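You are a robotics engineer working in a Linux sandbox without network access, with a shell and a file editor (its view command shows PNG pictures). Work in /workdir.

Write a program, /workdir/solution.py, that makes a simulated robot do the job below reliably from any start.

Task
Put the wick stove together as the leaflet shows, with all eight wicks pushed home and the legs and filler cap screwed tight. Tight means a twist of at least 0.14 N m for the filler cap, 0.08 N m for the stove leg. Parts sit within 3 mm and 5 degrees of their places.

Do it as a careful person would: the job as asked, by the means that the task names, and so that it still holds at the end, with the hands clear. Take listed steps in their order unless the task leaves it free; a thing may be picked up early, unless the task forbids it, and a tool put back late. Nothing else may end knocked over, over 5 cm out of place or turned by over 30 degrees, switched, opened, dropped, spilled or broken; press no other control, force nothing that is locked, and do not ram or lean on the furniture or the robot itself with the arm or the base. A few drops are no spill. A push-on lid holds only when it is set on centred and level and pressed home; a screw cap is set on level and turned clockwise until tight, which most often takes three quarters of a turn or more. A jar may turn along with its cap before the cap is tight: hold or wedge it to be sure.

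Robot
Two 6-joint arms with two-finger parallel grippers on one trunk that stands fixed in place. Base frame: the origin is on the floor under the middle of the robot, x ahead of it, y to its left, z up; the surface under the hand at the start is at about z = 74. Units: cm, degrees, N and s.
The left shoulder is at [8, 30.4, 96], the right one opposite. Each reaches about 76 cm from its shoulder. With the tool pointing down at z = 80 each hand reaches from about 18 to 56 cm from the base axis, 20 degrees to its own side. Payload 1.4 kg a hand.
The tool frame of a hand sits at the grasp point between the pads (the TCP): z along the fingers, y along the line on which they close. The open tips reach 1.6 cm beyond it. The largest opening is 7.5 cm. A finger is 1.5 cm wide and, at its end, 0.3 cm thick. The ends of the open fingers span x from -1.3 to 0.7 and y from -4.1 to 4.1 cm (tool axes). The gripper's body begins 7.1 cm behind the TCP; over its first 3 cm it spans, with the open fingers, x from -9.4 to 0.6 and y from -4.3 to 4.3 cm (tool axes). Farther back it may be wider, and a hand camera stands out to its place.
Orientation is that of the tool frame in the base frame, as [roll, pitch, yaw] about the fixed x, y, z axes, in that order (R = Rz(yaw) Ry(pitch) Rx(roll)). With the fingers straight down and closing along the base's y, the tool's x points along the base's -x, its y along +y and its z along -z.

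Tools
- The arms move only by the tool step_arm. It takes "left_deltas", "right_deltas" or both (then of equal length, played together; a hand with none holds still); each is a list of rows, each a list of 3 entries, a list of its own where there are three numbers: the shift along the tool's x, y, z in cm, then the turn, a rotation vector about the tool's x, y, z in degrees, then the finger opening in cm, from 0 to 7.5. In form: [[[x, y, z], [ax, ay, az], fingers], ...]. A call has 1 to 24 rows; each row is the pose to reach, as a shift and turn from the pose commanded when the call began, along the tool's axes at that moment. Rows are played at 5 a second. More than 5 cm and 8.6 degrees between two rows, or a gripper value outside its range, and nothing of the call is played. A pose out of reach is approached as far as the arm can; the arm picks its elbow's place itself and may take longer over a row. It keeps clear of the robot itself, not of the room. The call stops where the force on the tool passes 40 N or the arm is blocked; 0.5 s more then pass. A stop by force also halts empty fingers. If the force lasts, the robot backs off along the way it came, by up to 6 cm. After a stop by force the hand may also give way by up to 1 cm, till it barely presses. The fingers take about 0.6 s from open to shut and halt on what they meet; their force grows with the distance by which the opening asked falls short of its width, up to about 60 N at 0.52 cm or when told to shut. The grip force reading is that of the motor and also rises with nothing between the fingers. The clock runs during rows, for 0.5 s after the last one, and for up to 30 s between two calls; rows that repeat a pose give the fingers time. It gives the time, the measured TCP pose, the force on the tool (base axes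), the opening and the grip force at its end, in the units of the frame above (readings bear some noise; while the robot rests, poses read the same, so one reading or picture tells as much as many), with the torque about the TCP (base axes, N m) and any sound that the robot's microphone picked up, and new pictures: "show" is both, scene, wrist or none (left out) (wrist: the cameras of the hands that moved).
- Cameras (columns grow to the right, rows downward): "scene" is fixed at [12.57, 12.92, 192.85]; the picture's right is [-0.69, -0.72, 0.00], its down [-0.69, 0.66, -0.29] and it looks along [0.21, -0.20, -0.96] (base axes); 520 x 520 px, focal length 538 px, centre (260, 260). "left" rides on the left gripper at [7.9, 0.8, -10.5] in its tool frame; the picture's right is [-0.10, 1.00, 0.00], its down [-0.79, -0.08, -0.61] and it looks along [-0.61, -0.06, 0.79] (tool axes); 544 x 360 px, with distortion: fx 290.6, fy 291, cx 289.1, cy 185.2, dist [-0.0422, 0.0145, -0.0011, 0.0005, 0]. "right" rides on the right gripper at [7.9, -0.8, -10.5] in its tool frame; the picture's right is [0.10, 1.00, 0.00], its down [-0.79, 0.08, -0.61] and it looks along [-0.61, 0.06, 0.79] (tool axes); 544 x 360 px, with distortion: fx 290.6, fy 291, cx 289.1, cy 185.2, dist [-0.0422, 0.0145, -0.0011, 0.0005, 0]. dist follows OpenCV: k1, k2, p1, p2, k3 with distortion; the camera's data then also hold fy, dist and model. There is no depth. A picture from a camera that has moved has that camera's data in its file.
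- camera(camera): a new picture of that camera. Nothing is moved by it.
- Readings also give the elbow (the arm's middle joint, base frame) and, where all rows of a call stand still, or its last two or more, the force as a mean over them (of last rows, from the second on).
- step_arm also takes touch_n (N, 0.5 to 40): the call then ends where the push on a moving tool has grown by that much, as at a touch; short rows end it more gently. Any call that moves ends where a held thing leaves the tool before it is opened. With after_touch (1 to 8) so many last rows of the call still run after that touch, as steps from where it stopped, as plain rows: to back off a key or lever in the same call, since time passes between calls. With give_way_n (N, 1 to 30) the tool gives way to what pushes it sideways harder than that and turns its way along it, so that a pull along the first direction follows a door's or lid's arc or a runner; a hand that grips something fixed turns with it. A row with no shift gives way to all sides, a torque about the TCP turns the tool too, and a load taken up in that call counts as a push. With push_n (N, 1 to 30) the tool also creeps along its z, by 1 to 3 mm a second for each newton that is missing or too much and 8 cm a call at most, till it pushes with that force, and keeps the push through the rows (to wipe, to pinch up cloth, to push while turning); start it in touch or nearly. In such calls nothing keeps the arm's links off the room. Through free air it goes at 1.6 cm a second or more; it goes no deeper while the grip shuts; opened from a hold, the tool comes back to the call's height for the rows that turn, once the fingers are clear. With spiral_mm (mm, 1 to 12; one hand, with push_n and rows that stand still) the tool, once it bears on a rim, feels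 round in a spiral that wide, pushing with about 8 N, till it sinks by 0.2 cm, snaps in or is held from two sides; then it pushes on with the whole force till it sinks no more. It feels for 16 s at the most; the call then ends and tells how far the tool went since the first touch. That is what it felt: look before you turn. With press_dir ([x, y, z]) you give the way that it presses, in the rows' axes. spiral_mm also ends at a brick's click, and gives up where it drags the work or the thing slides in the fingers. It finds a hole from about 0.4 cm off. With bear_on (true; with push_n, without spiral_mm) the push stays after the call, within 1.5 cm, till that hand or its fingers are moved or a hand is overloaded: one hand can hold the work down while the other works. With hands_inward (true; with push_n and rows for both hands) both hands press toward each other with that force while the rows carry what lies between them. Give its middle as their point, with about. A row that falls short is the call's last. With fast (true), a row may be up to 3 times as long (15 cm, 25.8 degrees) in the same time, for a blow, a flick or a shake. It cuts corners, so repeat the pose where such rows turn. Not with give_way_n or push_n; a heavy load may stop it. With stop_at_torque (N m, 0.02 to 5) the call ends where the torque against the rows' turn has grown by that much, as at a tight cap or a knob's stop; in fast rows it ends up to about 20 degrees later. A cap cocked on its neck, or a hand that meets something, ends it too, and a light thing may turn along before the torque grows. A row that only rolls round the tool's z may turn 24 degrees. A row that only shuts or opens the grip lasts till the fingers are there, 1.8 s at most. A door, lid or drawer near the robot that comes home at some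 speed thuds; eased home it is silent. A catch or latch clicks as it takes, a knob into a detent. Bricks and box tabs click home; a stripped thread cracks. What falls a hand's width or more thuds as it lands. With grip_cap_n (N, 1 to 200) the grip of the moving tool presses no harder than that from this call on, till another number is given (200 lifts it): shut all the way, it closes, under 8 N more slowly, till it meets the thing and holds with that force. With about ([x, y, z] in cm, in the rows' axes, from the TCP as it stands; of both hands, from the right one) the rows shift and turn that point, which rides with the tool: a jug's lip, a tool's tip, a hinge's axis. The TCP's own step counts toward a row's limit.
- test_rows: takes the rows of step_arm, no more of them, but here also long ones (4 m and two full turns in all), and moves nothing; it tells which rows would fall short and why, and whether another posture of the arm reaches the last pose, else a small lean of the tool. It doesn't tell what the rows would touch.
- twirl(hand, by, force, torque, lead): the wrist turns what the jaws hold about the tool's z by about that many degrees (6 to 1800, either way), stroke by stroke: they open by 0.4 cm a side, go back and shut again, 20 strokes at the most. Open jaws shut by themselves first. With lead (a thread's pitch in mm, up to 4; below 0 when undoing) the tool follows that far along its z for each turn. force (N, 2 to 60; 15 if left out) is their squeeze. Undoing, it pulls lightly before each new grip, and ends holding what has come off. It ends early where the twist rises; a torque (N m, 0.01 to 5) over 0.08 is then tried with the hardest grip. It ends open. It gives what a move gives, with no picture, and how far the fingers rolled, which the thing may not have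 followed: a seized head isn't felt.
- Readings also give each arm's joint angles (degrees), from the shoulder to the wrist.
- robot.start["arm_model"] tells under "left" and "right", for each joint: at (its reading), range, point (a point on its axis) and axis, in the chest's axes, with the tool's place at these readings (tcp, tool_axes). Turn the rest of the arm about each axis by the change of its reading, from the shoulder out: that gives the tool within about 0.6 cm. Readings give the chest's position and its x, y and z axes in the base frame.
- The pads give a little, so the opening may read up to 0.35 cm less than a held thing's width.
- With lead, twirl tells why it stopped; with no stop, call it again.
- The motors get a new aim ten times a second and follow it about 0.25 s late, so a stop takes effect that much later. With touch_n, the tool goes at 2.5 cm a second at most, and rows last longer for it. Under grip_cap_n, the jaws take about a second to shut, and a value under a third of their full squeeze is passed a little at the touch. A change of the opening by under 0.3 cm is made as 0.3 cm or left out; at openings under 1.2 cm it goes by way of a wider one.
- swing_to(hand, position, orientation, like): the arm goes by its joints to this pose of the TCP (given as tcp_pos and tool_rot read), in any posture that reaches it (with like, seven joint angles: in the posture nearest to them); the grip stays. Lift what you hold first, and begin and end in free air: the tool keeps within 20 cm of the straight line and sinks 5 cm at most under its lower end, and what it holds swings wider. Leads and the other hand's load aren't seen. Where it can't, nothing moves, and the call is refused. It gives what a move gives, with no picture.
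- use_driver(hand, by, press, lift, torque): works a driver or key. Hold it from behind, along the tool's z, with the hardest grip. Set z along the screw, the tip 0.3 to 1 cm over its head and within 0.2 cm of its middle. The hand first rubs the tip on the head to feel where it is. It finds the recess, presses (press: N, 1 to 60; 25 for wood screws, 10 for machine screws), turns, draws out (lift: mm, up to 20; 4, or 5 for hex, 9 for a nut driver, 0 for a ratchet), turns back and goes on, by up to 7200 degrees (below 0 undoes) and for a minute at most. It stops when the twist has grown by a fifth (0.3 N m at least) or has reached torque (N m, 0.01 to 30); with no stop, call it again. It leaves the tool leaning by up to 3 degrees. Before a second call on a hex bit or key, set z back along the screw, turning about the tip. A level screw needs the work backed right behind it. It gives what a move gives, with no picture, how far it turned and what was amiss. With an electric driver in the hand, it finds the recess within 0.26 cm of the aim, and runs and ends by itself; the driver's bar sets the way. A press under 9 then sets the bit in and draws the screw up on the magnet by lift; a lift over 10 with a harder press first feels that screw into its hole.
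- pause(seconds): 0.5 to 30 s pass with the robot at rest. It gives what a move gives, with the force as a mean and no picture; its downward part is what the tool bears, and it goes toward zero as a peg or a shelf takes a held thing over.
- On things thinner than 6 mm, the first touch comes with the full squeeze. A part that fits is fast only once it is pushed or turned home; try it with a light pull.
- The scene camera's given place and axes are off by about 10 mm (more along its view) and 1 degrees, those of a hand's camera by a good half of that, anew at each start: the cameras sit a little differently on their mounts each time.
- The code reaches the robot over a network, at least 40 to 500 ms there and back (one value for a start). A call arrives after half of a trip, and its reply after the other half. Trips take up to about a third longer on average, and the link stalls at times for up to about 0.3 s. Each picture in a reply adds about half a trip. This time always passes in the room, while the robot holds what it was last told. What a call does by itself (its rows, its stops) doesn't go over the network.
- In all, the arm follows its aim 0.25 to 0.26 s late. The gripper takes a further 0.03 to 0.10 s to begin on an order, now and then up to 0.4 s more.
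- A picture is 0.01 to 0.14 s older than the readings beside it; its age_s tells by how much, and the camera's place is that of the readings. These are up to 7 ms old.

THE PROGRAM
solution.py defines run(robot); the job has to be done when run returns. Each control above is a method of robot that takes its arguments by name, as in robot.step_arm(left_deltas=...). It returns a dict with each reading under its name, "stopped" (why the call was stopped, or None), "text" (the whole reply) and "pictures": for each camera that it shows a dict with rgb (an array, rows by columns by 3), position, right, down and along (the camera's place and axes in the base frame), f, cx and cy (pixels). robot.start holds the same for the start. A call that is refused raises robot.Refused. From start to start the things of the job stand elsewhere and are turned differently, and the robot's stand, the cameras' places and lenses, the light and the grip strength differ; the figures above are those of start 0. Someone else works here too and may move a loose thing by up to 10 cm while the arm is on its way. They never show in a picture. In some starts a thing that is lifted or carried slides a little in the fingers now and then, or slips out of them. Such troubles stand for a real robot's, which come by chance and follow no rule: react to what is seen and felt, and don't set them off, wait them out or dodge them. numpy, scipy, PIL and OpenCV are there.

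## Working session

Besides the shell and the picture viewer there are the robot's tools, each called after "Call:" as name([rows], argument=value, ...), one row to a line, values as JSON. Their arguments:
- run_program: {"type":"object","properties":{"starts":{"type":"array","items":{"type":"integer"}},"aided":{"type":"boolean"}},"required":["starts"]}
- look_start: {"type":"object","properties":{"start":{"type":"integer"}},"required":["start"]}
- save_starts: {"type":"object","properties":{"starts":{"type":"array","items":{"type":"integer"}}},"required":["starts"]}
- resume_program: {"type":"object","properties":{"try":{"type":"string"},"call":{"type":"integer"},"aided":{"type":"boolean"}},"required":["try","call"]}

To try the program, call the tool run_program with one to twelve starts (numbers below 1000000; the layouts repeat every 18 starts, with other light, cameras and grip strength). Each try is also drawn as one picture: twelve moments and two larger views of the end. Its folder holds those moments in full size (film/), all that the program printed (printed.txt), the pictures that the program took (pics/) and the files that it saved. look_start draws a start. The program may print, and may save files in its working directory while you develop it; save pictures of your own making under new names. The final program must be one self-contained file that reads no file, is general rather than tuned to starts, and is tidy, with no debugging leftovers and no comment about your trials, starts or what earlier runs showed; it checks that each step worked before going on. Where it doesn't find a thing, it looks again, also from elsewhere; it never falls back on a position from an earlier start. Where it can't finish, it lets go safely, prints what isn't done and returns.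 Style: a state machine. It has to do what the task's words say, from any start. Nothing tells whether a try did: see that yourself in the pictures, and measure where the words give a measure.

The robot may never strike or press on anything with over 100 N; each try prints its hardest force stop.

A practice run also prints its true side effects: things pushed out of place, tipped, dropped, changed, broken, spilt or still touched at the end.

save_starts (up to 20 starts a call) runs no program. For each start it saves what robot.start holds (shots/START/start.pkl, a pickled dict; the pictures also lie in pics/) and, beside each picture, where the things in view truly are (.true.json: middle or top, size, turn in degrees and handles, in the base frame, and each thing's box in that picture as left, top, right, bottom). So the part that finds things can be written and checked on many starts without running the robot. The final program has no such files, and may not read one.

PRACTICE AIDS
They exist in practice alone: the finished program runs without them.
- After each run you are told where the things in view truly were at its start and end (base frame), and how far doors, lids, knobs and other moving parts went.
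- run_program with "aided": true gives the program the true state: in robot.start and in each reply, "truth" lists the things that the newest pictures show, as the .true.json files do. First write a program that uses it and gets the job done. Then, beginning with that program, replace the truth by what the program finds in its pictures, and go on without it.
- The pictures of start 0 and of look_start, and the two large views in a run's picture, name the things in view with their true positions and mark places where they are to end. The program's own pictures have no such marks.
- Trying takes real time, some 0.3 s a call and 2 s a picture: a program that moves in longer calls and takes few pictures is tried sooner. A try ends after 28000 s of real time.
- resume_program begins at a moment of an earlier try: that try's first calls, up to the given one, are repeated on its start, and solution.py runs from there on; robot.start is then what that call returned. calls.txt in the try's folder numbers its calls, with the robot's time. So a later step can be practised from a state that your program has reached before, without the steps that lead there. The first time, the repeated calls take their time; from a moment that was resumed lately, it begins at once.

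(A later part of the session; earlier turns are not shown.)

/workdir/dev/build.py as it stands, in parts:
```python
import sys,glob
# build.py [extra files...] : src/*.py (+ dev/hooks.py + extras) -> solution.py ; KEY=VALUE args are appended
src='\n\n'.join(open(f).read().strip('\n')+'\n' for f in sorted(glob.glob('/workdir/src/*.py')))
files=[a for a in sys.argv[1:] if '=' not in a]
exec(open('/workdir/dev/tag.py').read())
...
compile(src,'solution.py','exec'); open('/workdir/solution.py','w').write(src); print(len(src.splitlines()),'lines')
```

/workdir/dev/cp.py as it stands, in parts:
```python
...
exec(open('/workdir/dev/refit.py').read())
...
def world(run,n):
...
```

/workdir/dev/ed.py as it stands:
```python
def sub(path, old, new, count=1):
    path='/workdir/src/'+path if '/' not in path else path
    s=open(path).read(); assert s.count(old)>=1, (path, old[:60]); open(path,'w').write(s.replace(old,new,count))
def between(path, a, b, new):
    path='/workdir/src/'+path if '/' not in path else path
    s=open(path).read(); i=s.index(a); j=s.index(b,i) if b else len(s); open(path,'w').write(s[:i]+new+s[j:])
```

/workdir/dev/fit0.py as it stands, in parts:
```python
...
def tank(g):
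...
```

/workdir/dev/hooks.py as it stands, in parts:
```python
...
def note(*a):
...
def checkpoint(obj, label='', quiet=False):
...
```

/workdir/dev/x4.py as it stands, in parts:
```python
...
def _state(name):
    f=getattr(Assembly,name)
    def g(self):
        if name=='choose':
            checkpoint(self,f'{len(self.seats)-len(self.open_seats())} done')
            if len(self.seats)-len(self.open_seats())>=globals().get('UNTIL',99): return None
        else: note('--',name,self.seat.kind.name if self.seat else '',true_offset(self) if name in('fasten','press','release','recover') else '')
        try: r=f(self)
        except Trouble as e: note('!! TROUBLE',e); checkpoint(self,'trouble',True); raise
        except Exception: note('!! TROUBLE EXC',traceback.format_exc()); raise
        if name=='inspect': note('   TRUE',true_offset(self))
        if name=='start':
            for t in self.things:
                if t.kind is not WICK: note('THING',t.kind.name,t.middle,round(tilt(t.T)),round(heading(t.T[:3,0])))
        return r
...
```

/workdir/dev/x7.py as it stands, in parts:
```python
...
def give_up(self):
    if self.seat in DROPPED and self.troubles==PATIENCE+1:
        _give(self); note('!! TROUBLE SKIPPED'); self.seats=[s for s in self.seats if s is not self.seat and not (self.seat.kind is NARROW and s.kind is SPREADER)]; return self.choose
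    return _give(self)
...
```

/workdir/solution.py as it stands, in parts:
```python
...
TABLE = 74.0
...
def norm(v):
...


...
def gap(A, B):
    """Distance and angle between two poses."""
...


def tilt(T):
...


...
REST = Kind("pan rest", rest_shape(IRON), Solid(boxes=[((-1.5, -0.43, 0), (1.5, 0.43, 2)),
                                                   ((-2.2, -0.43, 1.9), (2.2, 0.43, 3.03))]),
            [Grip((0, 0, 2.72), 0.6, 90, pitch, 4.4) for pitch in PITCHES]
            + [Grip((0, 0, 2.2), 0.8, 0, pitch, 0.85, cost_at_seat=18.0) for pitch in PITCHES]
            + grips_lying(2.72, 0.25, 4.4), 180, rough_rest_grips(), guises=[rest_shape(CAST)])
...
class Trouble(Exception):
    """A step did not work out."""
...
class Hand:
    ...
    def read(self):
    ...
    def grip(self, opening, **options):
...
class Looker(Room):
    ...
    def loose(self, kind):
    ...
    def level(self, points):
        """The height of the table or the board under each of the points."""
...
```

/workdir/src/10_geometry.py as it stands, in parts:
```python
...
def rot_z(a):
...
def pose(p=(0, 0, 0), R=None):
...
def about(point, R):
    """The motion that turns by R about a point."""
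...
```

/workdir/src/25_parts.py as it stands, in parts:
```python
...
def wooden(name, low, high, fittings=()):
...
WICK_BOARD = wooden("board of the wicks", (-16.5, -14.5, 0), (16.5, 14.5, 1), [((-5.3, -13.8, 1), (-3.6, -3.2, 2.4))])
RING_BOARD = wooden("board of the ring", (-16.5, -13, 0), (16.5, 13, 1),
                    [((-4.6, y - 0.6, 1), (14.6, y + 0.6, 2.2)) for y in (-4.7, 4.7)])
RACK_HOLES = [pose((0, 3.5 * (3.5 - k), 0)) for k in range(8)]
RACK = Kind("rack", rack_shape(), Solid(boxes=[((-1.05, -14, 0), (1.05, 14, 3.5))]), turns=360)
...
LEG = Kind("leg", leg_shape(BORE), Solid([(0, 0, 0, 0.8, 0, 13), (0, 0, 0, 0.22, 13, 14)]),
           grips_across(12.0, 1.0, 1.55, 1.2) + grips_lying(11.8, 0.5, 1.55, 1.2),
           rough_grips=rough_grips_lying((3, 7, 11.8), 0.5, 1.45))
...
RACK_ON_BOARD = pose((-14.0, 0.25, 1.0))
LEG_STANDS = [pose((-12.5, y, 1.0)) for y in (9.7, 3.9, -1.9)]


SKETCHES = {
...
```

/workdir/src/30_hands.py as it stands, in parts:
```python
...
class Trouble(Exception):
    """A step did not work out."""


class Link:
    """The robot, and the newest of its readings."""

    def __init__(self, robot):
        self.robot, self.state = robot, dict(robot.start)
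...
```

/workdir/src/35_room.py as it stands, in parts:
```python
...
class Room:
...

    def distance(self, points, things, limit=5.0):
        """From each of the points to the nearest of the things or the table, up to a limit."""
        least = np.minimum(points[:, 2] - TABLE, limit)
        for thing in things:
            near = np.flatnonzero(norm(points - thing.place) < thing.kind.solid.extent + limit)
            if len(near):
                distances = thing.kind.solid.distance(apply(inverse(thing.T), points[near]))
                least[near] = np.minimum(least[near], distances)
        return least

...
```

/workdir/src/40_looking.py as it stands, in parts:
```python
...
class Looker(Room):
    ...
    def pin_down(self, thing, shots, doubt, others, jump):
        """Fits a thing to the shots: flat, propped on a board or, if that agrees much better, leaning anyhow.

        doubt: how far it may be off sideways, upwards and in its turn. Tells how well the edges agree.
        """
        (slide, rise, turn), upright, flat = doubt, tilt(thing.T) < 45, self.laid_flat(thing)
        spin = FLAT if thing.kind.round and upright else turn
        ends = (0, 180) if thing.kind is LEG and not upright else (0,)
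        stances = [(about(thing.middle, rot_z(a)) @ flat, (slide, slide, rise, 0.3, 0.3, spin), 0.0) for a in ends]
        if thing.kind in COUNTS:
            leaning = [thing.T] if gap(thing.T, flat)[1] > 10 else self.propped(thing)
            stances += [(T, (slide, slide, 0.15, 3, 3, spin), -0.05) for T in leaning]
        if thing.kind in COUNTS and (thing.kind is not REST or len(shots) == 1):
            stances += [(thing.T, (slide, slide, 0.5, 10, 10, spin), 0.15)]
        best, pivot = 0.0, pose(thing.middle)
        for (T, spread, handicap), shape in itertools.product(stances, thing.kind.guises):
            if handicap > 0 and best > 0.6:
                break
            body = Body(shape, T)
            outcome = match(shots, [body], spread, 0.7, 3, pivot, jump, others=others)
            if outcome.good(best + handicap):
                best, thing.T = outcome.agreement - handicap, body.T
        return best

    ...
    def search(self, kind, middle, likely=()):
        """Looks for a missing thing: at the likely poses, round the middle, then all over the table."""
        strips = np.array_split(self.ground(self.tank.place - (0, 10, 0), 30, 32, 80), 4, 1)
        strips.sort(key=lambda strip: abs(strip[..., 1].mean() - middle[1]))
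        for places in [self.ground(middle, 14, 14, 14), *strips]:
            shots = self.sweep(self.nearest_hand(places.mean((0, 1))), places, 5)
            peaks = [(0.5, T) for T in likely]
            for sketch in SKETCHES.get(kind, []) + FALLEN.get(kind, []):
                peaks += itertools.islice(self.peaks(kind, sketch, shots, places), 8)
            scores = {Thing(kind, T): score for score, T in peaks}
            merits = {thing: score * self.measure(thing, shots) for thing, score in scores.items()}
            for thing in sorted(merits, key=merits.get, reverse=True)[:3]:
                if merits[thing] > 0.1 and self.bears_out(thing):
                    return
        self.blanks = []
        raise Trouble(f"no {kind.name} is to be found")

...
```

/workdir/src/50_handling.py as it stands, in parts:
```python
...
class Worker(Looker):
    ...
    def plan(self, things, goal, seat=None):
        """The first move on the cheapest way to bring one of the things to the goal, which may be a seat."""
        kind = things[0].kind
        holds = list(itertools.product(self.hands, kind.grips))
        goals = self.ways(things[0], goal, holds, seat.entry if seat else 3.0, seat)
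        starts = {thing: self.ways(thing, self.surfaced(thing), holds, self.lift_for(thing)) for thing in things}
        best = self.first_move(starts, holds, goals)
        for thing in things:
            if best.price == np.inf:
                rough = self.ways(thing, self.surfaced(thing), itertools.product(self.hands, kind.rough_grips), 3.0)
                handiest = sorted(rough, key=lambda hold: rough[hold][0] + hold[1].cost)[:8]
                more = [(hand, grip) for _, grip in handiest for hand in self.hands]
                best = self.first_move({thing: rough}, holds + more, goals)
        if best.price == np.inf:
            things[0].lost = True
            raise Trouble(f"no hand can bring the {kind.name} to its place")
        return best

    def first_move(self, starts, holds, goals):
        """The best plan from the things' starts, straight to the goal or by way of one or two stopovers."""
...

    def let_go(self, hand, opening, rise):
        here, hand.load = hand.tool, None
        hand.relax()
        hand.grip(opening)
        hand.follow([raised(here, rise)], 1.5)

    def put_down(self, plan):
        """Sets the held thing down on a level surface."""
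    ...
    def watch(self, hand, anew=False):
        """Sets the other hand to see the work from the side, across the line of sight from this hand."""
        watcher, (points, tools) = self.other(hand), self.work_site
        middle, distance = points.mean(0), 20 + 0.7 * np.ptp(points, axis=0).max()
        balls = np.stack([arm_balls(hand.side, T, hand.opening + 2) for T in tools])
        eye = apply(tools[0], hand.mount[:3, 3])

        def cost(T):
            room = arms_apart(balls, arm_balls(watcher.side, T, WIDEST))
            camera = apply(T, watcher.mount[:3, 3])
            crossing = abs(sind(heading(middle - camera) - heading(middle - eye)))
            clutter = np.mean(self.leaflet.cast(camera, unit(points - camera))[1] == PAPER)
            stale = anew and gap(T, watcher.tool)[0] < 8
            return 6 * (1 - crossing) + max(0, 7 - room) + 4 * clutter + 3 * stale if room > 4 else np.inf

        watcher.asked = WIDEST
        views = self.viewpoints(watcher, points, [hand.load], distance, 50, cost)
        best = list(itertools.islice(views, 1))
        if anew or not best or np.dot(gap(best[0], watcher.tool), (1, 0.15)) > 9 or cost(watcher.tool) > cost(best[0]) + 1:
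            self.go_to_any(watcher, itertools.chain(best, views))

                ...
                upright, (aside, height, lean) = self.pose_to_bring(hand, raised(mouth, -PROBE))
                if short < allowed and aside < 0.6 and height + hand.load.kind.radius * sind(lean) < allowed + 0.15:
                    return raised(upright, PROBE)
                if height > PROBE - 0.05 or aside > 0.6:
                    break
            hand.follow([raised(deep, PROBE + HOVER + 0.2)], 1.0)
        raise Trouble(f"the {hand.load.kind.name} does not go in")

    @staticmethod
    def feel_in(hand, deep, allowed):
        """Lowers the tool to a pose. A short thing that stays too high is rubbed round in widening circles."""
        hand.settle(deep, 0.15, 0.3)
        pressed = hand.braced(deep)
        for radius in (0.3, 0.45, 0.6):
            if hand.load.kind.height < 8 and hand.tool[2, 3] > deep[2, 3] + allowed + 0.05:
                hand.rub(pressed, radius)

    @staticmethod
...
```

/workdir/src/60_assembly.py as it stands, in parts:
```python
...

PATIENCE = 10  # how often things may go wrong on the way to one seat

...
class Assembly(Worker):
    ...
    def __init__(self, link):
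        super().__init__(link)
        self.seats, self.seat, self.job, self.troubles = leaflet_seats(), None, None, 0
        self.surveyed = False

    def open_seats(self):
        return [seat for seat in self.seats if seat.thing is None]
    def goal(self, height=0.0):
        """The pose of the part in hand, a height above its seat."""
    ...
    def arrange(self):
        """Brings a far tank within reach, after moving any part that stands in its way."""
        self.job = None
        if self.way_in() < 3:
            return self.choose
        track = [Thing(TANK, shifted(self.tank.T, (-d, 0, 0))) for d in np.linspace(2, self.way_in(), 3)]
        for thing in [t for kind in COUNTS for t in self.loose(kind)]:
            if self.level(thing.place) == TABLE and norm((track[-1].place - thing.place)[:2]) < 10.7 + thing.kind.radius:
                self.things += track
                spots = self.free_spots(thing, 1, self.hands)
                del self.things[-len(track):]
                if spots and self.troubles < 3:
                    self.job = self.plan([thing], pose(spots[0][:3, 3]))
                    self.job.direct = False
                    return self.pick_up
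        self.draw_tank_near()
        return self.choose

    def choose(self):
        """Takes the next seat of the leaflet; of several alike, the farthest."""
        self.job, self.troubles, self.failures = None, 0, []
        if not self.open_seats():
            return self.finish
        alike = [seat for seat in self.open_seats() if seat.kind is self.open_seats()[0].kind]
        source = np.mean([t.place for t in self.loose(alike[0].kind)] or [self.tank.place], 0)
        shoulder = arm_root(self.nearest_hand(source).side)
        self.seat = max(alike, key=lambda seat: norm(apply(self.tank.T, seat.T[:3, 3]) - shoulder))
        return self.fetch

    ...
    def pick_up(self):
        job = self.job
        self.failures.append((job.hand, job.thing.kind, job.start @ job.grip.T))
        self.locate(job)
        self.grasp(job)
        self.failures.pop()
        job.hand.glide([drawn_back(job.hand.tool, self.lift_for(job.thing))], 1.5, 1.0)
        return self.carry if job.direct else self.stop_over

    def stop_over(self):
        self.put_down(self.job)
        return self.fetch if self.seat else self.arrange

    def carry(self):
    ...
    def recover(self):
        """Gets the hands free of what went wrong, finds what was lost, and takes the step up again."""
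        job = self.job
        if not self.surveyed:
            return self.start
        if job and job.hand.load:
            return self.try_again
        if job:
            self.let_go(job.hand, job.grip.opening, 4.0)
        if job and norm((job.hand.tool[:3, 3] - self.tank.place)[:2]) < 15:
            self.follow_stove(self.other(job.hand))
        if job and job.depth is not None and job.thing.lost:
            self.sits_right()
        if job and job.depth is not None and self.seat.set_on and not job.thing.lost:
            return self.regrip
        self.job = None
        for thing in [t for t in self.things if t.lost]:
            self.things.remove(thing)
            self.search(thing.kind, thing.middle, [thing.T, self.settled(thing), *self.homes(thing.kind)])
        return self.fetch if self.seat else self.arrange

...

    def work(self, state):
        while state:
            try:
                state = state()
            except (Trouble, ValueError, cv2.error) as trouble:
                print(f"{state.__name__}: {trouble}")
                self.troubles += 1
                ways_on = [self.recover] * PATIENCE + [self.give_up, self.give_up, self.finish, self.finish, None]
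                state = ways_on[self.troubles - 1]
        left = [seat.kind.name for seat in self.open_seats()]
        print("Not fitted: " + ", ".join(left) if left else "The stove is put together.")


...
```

```bash
cd /workdir && cat > /tmp/e.py <<'E'
exec(open('/workdir/dev/ed.py').read())
sub('25_parts.py','''RING_BOARD = wooden("board of the ring", (-16.5, -13, 0), (16.5, 13, 1),
                    [((-4.6, y - 0.6, 1), (14.6, y + 0.6, 2.2)) for y in (-4.7, 4.7)])
''','''LEG_PEGS = np.array([(-12.5, y, 1.0) for y in (9.7, 3.9, -1.9)])
RING_BOARD = wooden("board of the ring", (-16.5, -13, 0), (16.5, 13, 1),
                    [((-4.6, y - 0.6, 1), (14.6, y + 0.6, 2.2)) for y in (-4.7, 4.7)]
                    + [(peg - (0.3, 0.3, 0), peg + (0.3, 0.3, 1.3)) for peg in LEG_PEGS])
''')
sub('25_parts.py','LEG_STANDS = [pose((-12.5, y, 1.0)) for y in (9.7, 3.9, -1.9)]\n\n','LEG_STANDS = [pose(peg) for peg in LEG_PEGS]\n')
sub('50_handling.py','best = self.first_move({thing: rough}, holds + more, goals)','best = self.first_move({thing: starts[thing] | rough}, holds + more, goals)')
sub('60_assembly.py','''        self.put_down(self.job)
        return self.fetch if self.seat else self.arrange
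''','''        job = self.job
        self.put_down(job)
        self.moves += 1
        if self.moves > 3:
            self.failures.append((job.hand, job.thing.kind, job.goal @ job.grip.T))
            raise Trouble(f"the {job.thing.kind.name} gets no nearer to its place")
        return self.fetch if self.seat else self.arrange
''')
sub('60_assembly.py','''        self.surveyed = False
''','''        self.surveyed = False
        self.moves = 0  # stopovers in a row
''')
sub('60_assembly.py','self.job, self.troubles, self.failures = None, 0, []','self.job, self.troubles, self.moves, self.failures = None, 0, 0, []')
sub('60_assembly.py','''        job = self.job
        if not self.surveyed:''','''        job, self.moves = self.job, 0
        if not self.surveyed:''')
sub('40_looking.py','''        ends = (0, 180) if thing.kind is LEG and not upright else (0,)
        stances = [(about(thing.middle, rot_z(a)) @ flat, (slide, slide, rise, 0.3, 0.3, spin), 0.0) for a in ends]
''','''        stances = [(flat, (slide, slide, rise, 0.3, 0.3, spin), 0.0)]
        if thing.kind is LEG and not upright:
            stances += [(about(thing.middle, rot_z(180)) @ flat, stances[0][1], 0.08)]
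''')
sub('40_looking.py','if handicap > 0 and best > 0.6:','if handicap > 0.1 and best > 0.6:')
E
python3 /tmp/e.py; python3 --version; python3 dev/build.py; awk 'length>120{print FILENAME": "FNR": "length}' src/*.py; python3 -m pyflakes solution.py; cat src/10_geometry.py
```

```text
Python 3.13.15
2604 lines
src/50_handling.py: 329: 123
src/60_assembly.py: 61: 121
"""Puts a wick stove together with two arms, guided by the cameras on their hands.

Every part is a small 3D model whose edges are fitted to the pictures. The tank serves as the
target on which the arms are calibrated, and each part is steered onto its seat by eye.
Units: cm, degrees, N. Poses are 4 x 4 matrices in the robot's base frame.
"""
import copy
import heapq
import itertools
import re

import cv2
import numpy as np
from scipy.optimize import least_squares
from scipy.spatial.distance import cdist
from scipy.spatial.transform import Rotation

# ---------------------------------------------------------------------------------------------
# Poses
# ---------------------------------------------------------------------------------------------

UP = np.array([0.0, 0.0, 1.0])
TABLE = 74.0
BOARD = 75.0


def sind(a):
    return np.sin(np.radians(a))


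def cosd(a):
    return np.cos(np.radians(a))


def heading(v):
    return float(np.degrees(np.arctan2(v[1], v[0])))


def wrap(angle, period=360.0):
    return (angle + period / 2) % period - period / 2


def norm(v):
    return np.linalg.norm(v, axis=-1)


def unit(v):
    v = np.asarray(v, float)
    return v / np.maximum(norm(v), 1e-9)[..., None]


def rot_x(a):
    c, s = cosd(a), sind(a)
    return np.array([[1, 0, 0], [0, c, -s], [0, s, c]])


def rot_y(a):
    c, s = cosd(a), sind(a)
    return np.array([[c, 0, s], [0, 1, 0], [-s, 0, c]])


def rot_z(a):
    c, s = cosd(a), sind(a)
    return np.array([[c, -s, 0], [s, c, 0], [0, 0, 1]])


def from_rotvec(w):
    return cv2.Rodrigues(np.radians(np.asarray(w, float)))[0]


def to_rotvec(R):
    return Rotation.from_matrix(R[:3, :3]).as_rotvec(degrees=True)


def turn_onto(a, b):
    """The smallest rotation that takes direction a to direction b."""
    axis = np.cross(a, b)
    return from_rotvec(unit(axis) * np.degrees(np.arctan2(norm(axis), np.dot(a, b))))


def pose(p=(0, 0, 0), R=None):
    T = np.eye(4)
    T[:3, 3] = p
    if R is not None:
        T[:3, :3] = R
    return T


def inverse(T):
    return pose(-T[:3, :3].T @ T[:3, 3], T[:3, :3].T)


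def apply(T, X):
    return np.asarray(X, float) @ T[:3, :3].T + T[:3, 3]


def about(point, R):
    """The motion that turns by R about a point."""
    point = np.asarray(point, float)
    return pose(point - R @ point, R)


def shifted(T, by):
    return pose(by) @ T


def raised(T, by):
    return shifted(T, by * UP)


def between(A, B, share):
    turn = to_rotvec(B[:3, :3] @ A[:3, :3].T)
    return pose(A[:3, 3] + share * (B[:3, 3] - A[:3, 3]), from_rotvec(share * turn) @ A[:3, :3])


def gap(A, B):
    """Distance and angle between two poses."""
    return float(norm(A[:3, 3] - B[:3, 3])), float(norm(to_rotvec(A[:3, :3] @ B[:3, :3].T)))


def tilt(T):
    return float(np.degrees(np.arccos(np.clip(T[2, 2], -1, 1))))


def polar(radius, angle, z=0.0):
    return np.array([radius * cosd(angle), radius * sind(angle), z])


FINGERS_DOWN = np.diag([-1.0, 1.0, -1.0])


def tool_rotation(yaw, pitch=0.0):
    """The tool looking towards yaw, its fingers leaning forward by pitch and closing level."""
    return rot_z(yaw) @ rot_y(-pitch) @ FINGERS_DOWN


# ---------------------------------------------------------------------------------------------
# Arm kinematics
# ---------------------------------------------------------------------------------------------

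MIRROR = {"right": 1.0, "left": -1.0}
UPPER_ARM, FOREARM, ELBOW_BEND, WRIST_LINK = 26.40, 25.22, 13.76, 7.44
WRIST_IN_TOOL = np.array([-4.41, 0.0, -16.59])
JOINT_LOW = np.array([-148.0, -88.0, 2.0, -88.0, 2.0, -118.0])
JOINT_HIGH = np.array([173.0, 118.0, 175.0, 88.0, 178.0, 118.0])


def arm_root(side):
    return np.array([6.0, -30.0 * MIRROR[side], 96.0])


def bearing(side, point):
    return heading(np.asarray(point[:2]) - arm_root(side)[:2])


def arm_points(side, q):
    """Shoulder, elbow, end of the forearm and wrist centre for the joint angles q."""
    slopes = np.array([q[1], q[1] + q[2] - ELBOW_BEND, q[1] + q[2] + q[3]])
    lengths = np.array([UPPER_ARM, FOREARM, WRIST_LINK])
    out = 2.0 + np.r_[0.0, np.cumsum(lengths * sind(slopes))]
    height = np.r_[0.0, np.cumsum(lengths * cosd(slopes))]
    yaw = MIRROR[side] * q[0]
    return arm_root(side) + np.stack([out * cosd(yaw), out * sind(yaw), height], 1)


def forward(side, q):
    m = MIRROR[side]
    R = (rot_z(m * q[0]) @ rot_y(q[1] + q[2] + q[3] - 180) @ rot_x(m * (90 - q[4]))
         @ rot_z(-m * q[5]) @ FINGERS_DOWN)
    return pose(arm_points(side, q)[3] - R @ WRIST_IN_TOOL, R)


def backward(side, T):
    """Joint angles for a tool pose, and their leeway in degrees (below 0: out of reach)."""
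    m = MIRROR[side]
    wrist = apply(T, WRIST_IN_TOOL) - arm_root(side)
    yaw = heading(wrist)
    M = rot_z(-yaw) @ T[:3, :3] @ FINGERS_DOWN
    slope = 180 + np.degrees(np.arctan2(M[0, 2], M[2, 2]))
    lean = np.degrees(np.arcsin(np.clip(-M[1, 2], -1, 1)))
    roll = np.degrees(np.arctan2(M[1, 0], M[1, 1]))
    out = np.hypot(wrist[0], wrist[1]) - 2.0 - WRIST_LINK * sind(slope)
    height = wrist[2] - WRIST_LINK * cosd(slope)
    span = np.hypot(out, height)
    cosine = (span ** 2 - UPPER_ARM ** 2 - FOREARM ** 2) / (2 * UPPER_ARM * FOREARM)
    bend = np.degrees(np.arccos(np.clip(cosine, -1, 1)))
    shoulder = np.degrees(np.arctan2(out, height)
                          - np.arctan2(FOREARM * sind(bend), UPPER_ARM + FOREARM * cosd(bend)))
    elbow = bend + ELBOW_BEND
    q = np.array([m * yaw, shoulder, elbow, slope - shoulder - elbow, 90 - m * lean, -m * roll])
    stretch = 5.0 * (UPPER_ARM + FOREARM - 0.3 - span)
    return q, float(min((q - JOINT_LOW).min(), (JOINT_HIGH - q).min(), stretch))
python3.13: No module named pyflakes
```

```bash
cd /workdir && cat > /tmp/e.py <<'E'
exec(open('/workdir/dev/ed.py').read())
sub('50_handling.py','''        if anew or not best or np.dot(gap(best[0], watcher.tool), (1, 0.15)) > 9 or cost(watcher.tool) > cost(best[0]) + 1:
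''','''        near_best = best and np.dot(gap(best[0], watcher.tool), (1, 0.15)) <= 9
        if anew or not near_best or cost(watcher.tool) > cost(best[0]) + 1:
''')
sub('60_assembly.py','''            if self.level(thing.place) == TABLE and norm((track[-1].place - thing.place)[:2]) < 10.7 + thing.kind.radius:
''','''            room = norm((track[-1].place - thing.place)[:2]) - thing.kind.radius
            if self.level(thing.place) == TABLE and room < 10.7:
''')
E
python3 /tmp/e.py; python3 dev/build.py; cat > dev/unused.py <<'E'
import ast,re,collections
s=open('/workdir/solution.py').read(); t=ast.parse(s)
words=collections.Counter()
for n in ast.walk(t):
    if isinstance(n,ast.Name) and isinstance(n.ctx,ast.Load): words[n.id]+=1
    if isinstance(n,ast.Attribute) and isinstance(n.ctx,ast.Load): words[n.attr]+=1
for n in ast.walk(t):
    if isinstance(n,(ast.FunctionDef,ast.ClassDef)) and not words[n.name] and not n.name.startswith('__'): print('unused def',n.name)
    if isinstance(n,ast.Attribute) and isinstance(n.ctx,ast.Store) and not words[n.attr]: print('unused attr',n.attr)
    if isinstance(n,ast.Name) and isinstance(n.ctx,ast.Store) and not words[n.id] and n.id!='_': print('unused name',n.id,n.lineno)
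    if isinstance(n,ast.FunctionDef):
        used={x.id for x in ast.walk(n) if isinstance(x,ast.Name) and isinstance(x.ctx,ast.Load)}
        for a in n.args.args:
            if a.arg not in used: print('unused arg',n.name,a.arg)
        for x in ast.walk(n):
            if isinstance(x,ast.Name) and isinstance(x.ctx,ast.Store) and x.id not in used and x.id!='_': print('unused local',n.name,x.id)
E
python3 dev/unused.py; cat > /tmp/t.py <<'E'
exec(open('/workdir/dev/cp.py').read())
w=world('37_9',1690)
th=w.job.thing; th.T=w.job.goal; th.lost=False; seat=w.seat
for k in range(4):
    things=sorted(w.loose(REST), key=lambda thing: norm(thing.place - w.tank.place))
    p=w.plan(things,w.tank.T@seat.T,seat); print(p.thing.place,p.hand.side,p.grip.tag,p.price,p.direct,p.goal[:3,3],round(tilt(p.goal)))
    if p.direct: break
    p.thing.T=p.goal
E
cd dev; python3 /tmp/t.py
```

```text
2606 lines
unused arg distance self
unused arg let_go self
[38.76 20.77 75.43] left 10L 48.01126777382098 False [37.78 21.12 75.43] 90
[37.78 21.12 75.43] right 45eL 29.105192889211406 False [ 52.3  -22.32  75.  ] 0
[ 52.3  -22.32  75.  ] right 30e 4.5557906132227455 True [52.18 -9.46 92.75] 0
```

```bash
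cd /workdir && cat dev/t_fall.py; (timeout 500 python3 dev/t_rests.py 0 1 2 3 4 5 6 7 8 > /tmp/r1.txt 2>&1 & timeout 500 python3 dev/t_rests.py 9 10 11 12 13 14 15 16 17 > /tmp/r2.txt 2>&1; wait); cat /tmp/r1.txt /tmp/r2.txt | cut -c1-200
```

```text
# t_fall.py KIND n [first] : plan chains for a fallen (and rolled) part, in worlds from checkpoints
exec(open('/workdir/dev/cp.py').read())
DONE={'WICK':4,'NARROW':9,'SPREADER':10,'WIDE':11,'CASING':12,'LEG':14,'REST':18,'CAP':0}
RUNS=[f"{n}_{d.split('start')[-1]}" for n in (34,35,36) for d in sorted(glob.glob(f'/workdir/runs/{n:03d}_start*'))]
def staged(run,done):
    m=re.search(rf'== checkpoint (\d+) {done} done',open(rundir(run)+'/log.txt').read())
    return m and world(run,int(m[1]))
def fallen(name,case):
    kind=globals()[name]; rng=np.random.default_rng(case); w=None; k=case
    while not w: run=RUNS[k%len(RUNS)]; w=staged(run,DONE[name]); k+=7
    fresh=leaflet_seats()
    for a,b in zip(w.seats,fresh): b.thing=a.thing
    w.seats=fresh; w.choose(); thing=w.loose(kind)[0]; home=thing.place.copy()
    pts=np.array([polar(kind.radius,a,z) for a in range(0,360,15) for z in np.linspace(0,kind.height,2+int(kind.height))]) if kind.round else kind.hull
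    def ok(T): return w.distance(apply(T,pts),w.standing([thing])).min()>-.1 and T[0,3]>w.table_edge()+2
    def at(p,a): return pose((p[0],p[1],w.level(p)),rot_z(a))@kind.lying
    while True:
        p=home+rng.uniform(0,.8)*(w.tank.place-home)+[*rng.normal(0,5,2),0]; a=rng.uniform(0,360)
        if ok(at(p,a)): break
    d=0; far=rng.uniform(0,25)*kind.round; way=polar(.2*rng.choice([-1,1]),a)
    while d<far and ok(at(p+way,a)): p=p+way; d+=.2
    thing.T=at(p,a); return run,w,thing,d<far
if __name__=='__main__':
  cases=eval(sys.argv[2]); bad=[]; t00=time.time()
  for case in cases:
    run,w,thing,touch=fallen(sys.argv[1],case); seat=w.seat; t0=time.time()
    txt=f'{case} {run} {thing.middle[:2].round()} h{heading(thing.T[:3,2]):.0f}{"T" if touch else ""} '
    for hop in range(5):
        try: p=w.plan([thing],w.tank.T@seat.T,seat)
        except Trouble:
            n=len(w.ways(thing,thing.T,itertools.product(w.hands,[*thing.kind.grips,*thing.kind.rough_grips]),3.0)); txt+=f'NONE({n} grips)'; bad.append(case); break
        thing.T=p.goal; txt+=f"{p.hand.side[0]}{'R' if p.grip.rough else ''}({p.price:.0f})"
        if p.direct: break
        txt+=f">t{tilt(p.goal):.0f}>"
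    else: txt+='NONE(loop)'; bad.append(case)
    if 'NONE' in txt or len(sys.argv)>3: print(txt,'%.0fs'%(time.time()-t0),flush=True)
  print(sys.argv[1],'bad',bad,'of',len(cases),'%.0fs'%(time.time()-t00))
0 [43.  3.] (23,-38)r0e>(43,-17)l40e=5 | (22,-20)r0s10*w0.85[c0.74 l3]>(34,-17)r30e=3 29s
1 [48.  8.] (34,-40)r10e>(43,-14)l30e=2 | (61,-24)r30>(52,-14)r40e=4 | (63,-2)r45s-10*w0.85>(43,-14)l30e=3 25s
2 [39.  9.] (44,-38)r10>(37,-14)l20e=2 | (26,-12)r10[c0.35 l9]>(37,-14)r30e=3 | (62,-21)r30L*w3.03>(37,-14)l45eL=12 28s
3 [48.  3.] (34,-44)r10>(42,-18)l40e=3 | (67,-30)r50e=7 | (35,-8)l45eL=15 8s
4 [42. 13.] (37,-4)l10e=2 | (36,-34)r40e=7 | (21,-20)r0*w0.85>(33,-8)l10e=2 23s
5 [41. 19.] (26,-18)l20e[c0.22 l11]=9 | (61,-11)r50e=5 | (26,-8)l0[c0.62 l5]>(39,-3)l10e=2 5s
6 [46.  9.] (31,-10)l20e=5 | (50,-38)r10e>(43,-13)r40e=3 | (32,-32)r30e[c0.47 l4]=10 4s
7 [49.  8.] (36,-40)r10>(42,-13)l30e=2 | (45,-39)r10>(42,-13)r40e=4 | (37,-4)l15eL>(36,-1)r-40eL=17 27s
8 [42. 21.] (33,-31)r10>(41,-2)l10e=1 | (28,-21)r0e>(41,-2)l20e=3 | (43,6)l10L*w3.03[c0.45 l36]>(38,-7)l45eL=10 44s
9 [48. -2.] (40,-47)r10>(43,-22)l40e=7 | (47,-49)r30e=3 | (30,-37)r0e>(43,-22)r20e=3 9s
10 [40.  8.] (24,-2)l20e=5 | (48,-39)r30e=3 | (20,-32)r15r30*w0.85[c0.15 l4]>(42,-14)r20e=4 16s
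11 [49.  7.] (34,-14)l30e=4 | (60,-27)r40e=3 | (51,-41)r40e=5 1s
12 [50.  2.] (53,-45)r10e>(53,-18)l50e=6 | (46,-47)r10e>(53,-18)r40e=3 | (73,-41)r-30eLs10*w4.4>(53,-18)r30e=4 18s
13 [44. 14.] (26,-21)r10>(37,-6)l20e=1 | (61,-22)r40e=3 | (25,-11)r5L*w3.03[c0.16 l2]>(38,-6)r-40eL=12 26s
14 [46. 14.] (50,-34)r10>(38,-9)l20e=1 | (42,-24)r40e=5 | (63,-18)r40e=7 8s
15 [45. 17.] (31,-8)l20e=5 | (31,-28)r50e=9 | (38,-29)r10>(43,-3)l10e=3 5s
16 [38. 10.] (25,-4)l10e[c0.34 l5]=8 | (38,-39)r30e=3 | (29,-40)r20e=6 1s
17 [49. 14.] (30,7)l20e=2 | (39,-9)r10e>(46,-7)r50e=5 | (64,-32)r30L*w3.03[c0.44 l20]>(43,-13)r-30eL=27 26s
```

```bash
cd /workdir && cat > /tmp/e.py <<'E'
exec(open('/workdir/dev/ed.py').read())
sub('30_hands.py','''    """A step did not work out."""

''','''    """A step did not work out."""


class NotFound(Trouble):
    """A search of the whole table was in vain."""

''')
sub('40_looking.py','raise Trouble(f"no {kind.name} is to be found")','raise NotFound(f"no {kind.name} is to be found")')
sub('60_assembly.py','''                self.troubles += 1
                ways_on = [self.recover] * PATIENCE + [self.give_up, self.give_up, self.finish, self.finish, None]
                state = ways_on[self.troubles - 1]
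''','''                self.troubles += 3 if isinstance(trouble, NotFound) else 1
                state = self.recover if self.troubles <= PATIENCE else next(last_resorts, None)
''')
sub('60_assembly.py','''    def work(self, state):
''','''    def work(self, state):
        last_resorts = iter([self.give_up, self.give_up, self.finish, self.finish])
''')
sub('60_assembly.py','''            return self.start
        if job and job.hand.load:''','''            return self.start
        if not self.open_seats():
            return self.finish
        if job and job.hand.load:''')
sub('60_assembly.py','PATIENCE = 10','PATIENCE = 12')
sub('35_room.py','''    def distance(self, points, things, limit=5.0):''','''    @staticmethod
    def distance(points, things, limit=5.0):''')
sub('50_handling.py','''    def let_go(self, hand, opening, rise):''','''    @staticmethod
    def let_go(hand, opening, rise):''')
E
python3 /tmp/e.py; sed -i 's/self.troubles==PATIENCE+1/self.troubles>PATIENCE/' dev/x7.py
python3 - <<'E'
s=open('/workdir/dev/x4.py').read()
s=s.replace("""    def g(self):
        if name=='choose':""","""    def g(self):
        if self.hands[0].link.state['clock']>globals().get('LIMIT',3000): note('!! TROUBLE TIME LIMIT'); checkpoint(self,'limit',True); return None
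        if name=='choose':""")
open('/workdir/dev/x4.py','w').write(s)
E
tail -22 dev/x4.py; python3 dev/build.py x4.py; rm -rf runs/037_start9/pics
```

```text
def _ph(*a):
    r=_push(*a); note('   PUSHED',round(r,2)); return r
Worker.push_home=staticmethod(_ph)
_steer=Worker.steer
def _st(self,*a):
    note('   PECK'); return _steer(self,*a)
Worker.steer=_st
_vant=Looker.vantage
def _v(self,hand,thing,T,change):
    V=_vant(self,hand,thing,T,change)
    if gap(V,T)[0]>.01: note('   VANTAGE',np.array(gap(V,T)).round())
    return V
Looker.vantage=_v
def body(robot):
    link=Link(robot)
    if 'RESUME' in globals():
        w=restore(RESUME,link); fresh=leaflet_seats()
        for a,b in zip(w.seats,fresh): b.thing=a.thing
        w.seats=fresh; w.work(w.choose)
    else:
        w=Assembly(link); w.seats=[x for x in w.seats if x.kind not in globals().get('SKIP',())]; w.work(w.start)
run=dev_run(body)
2764 lines
```

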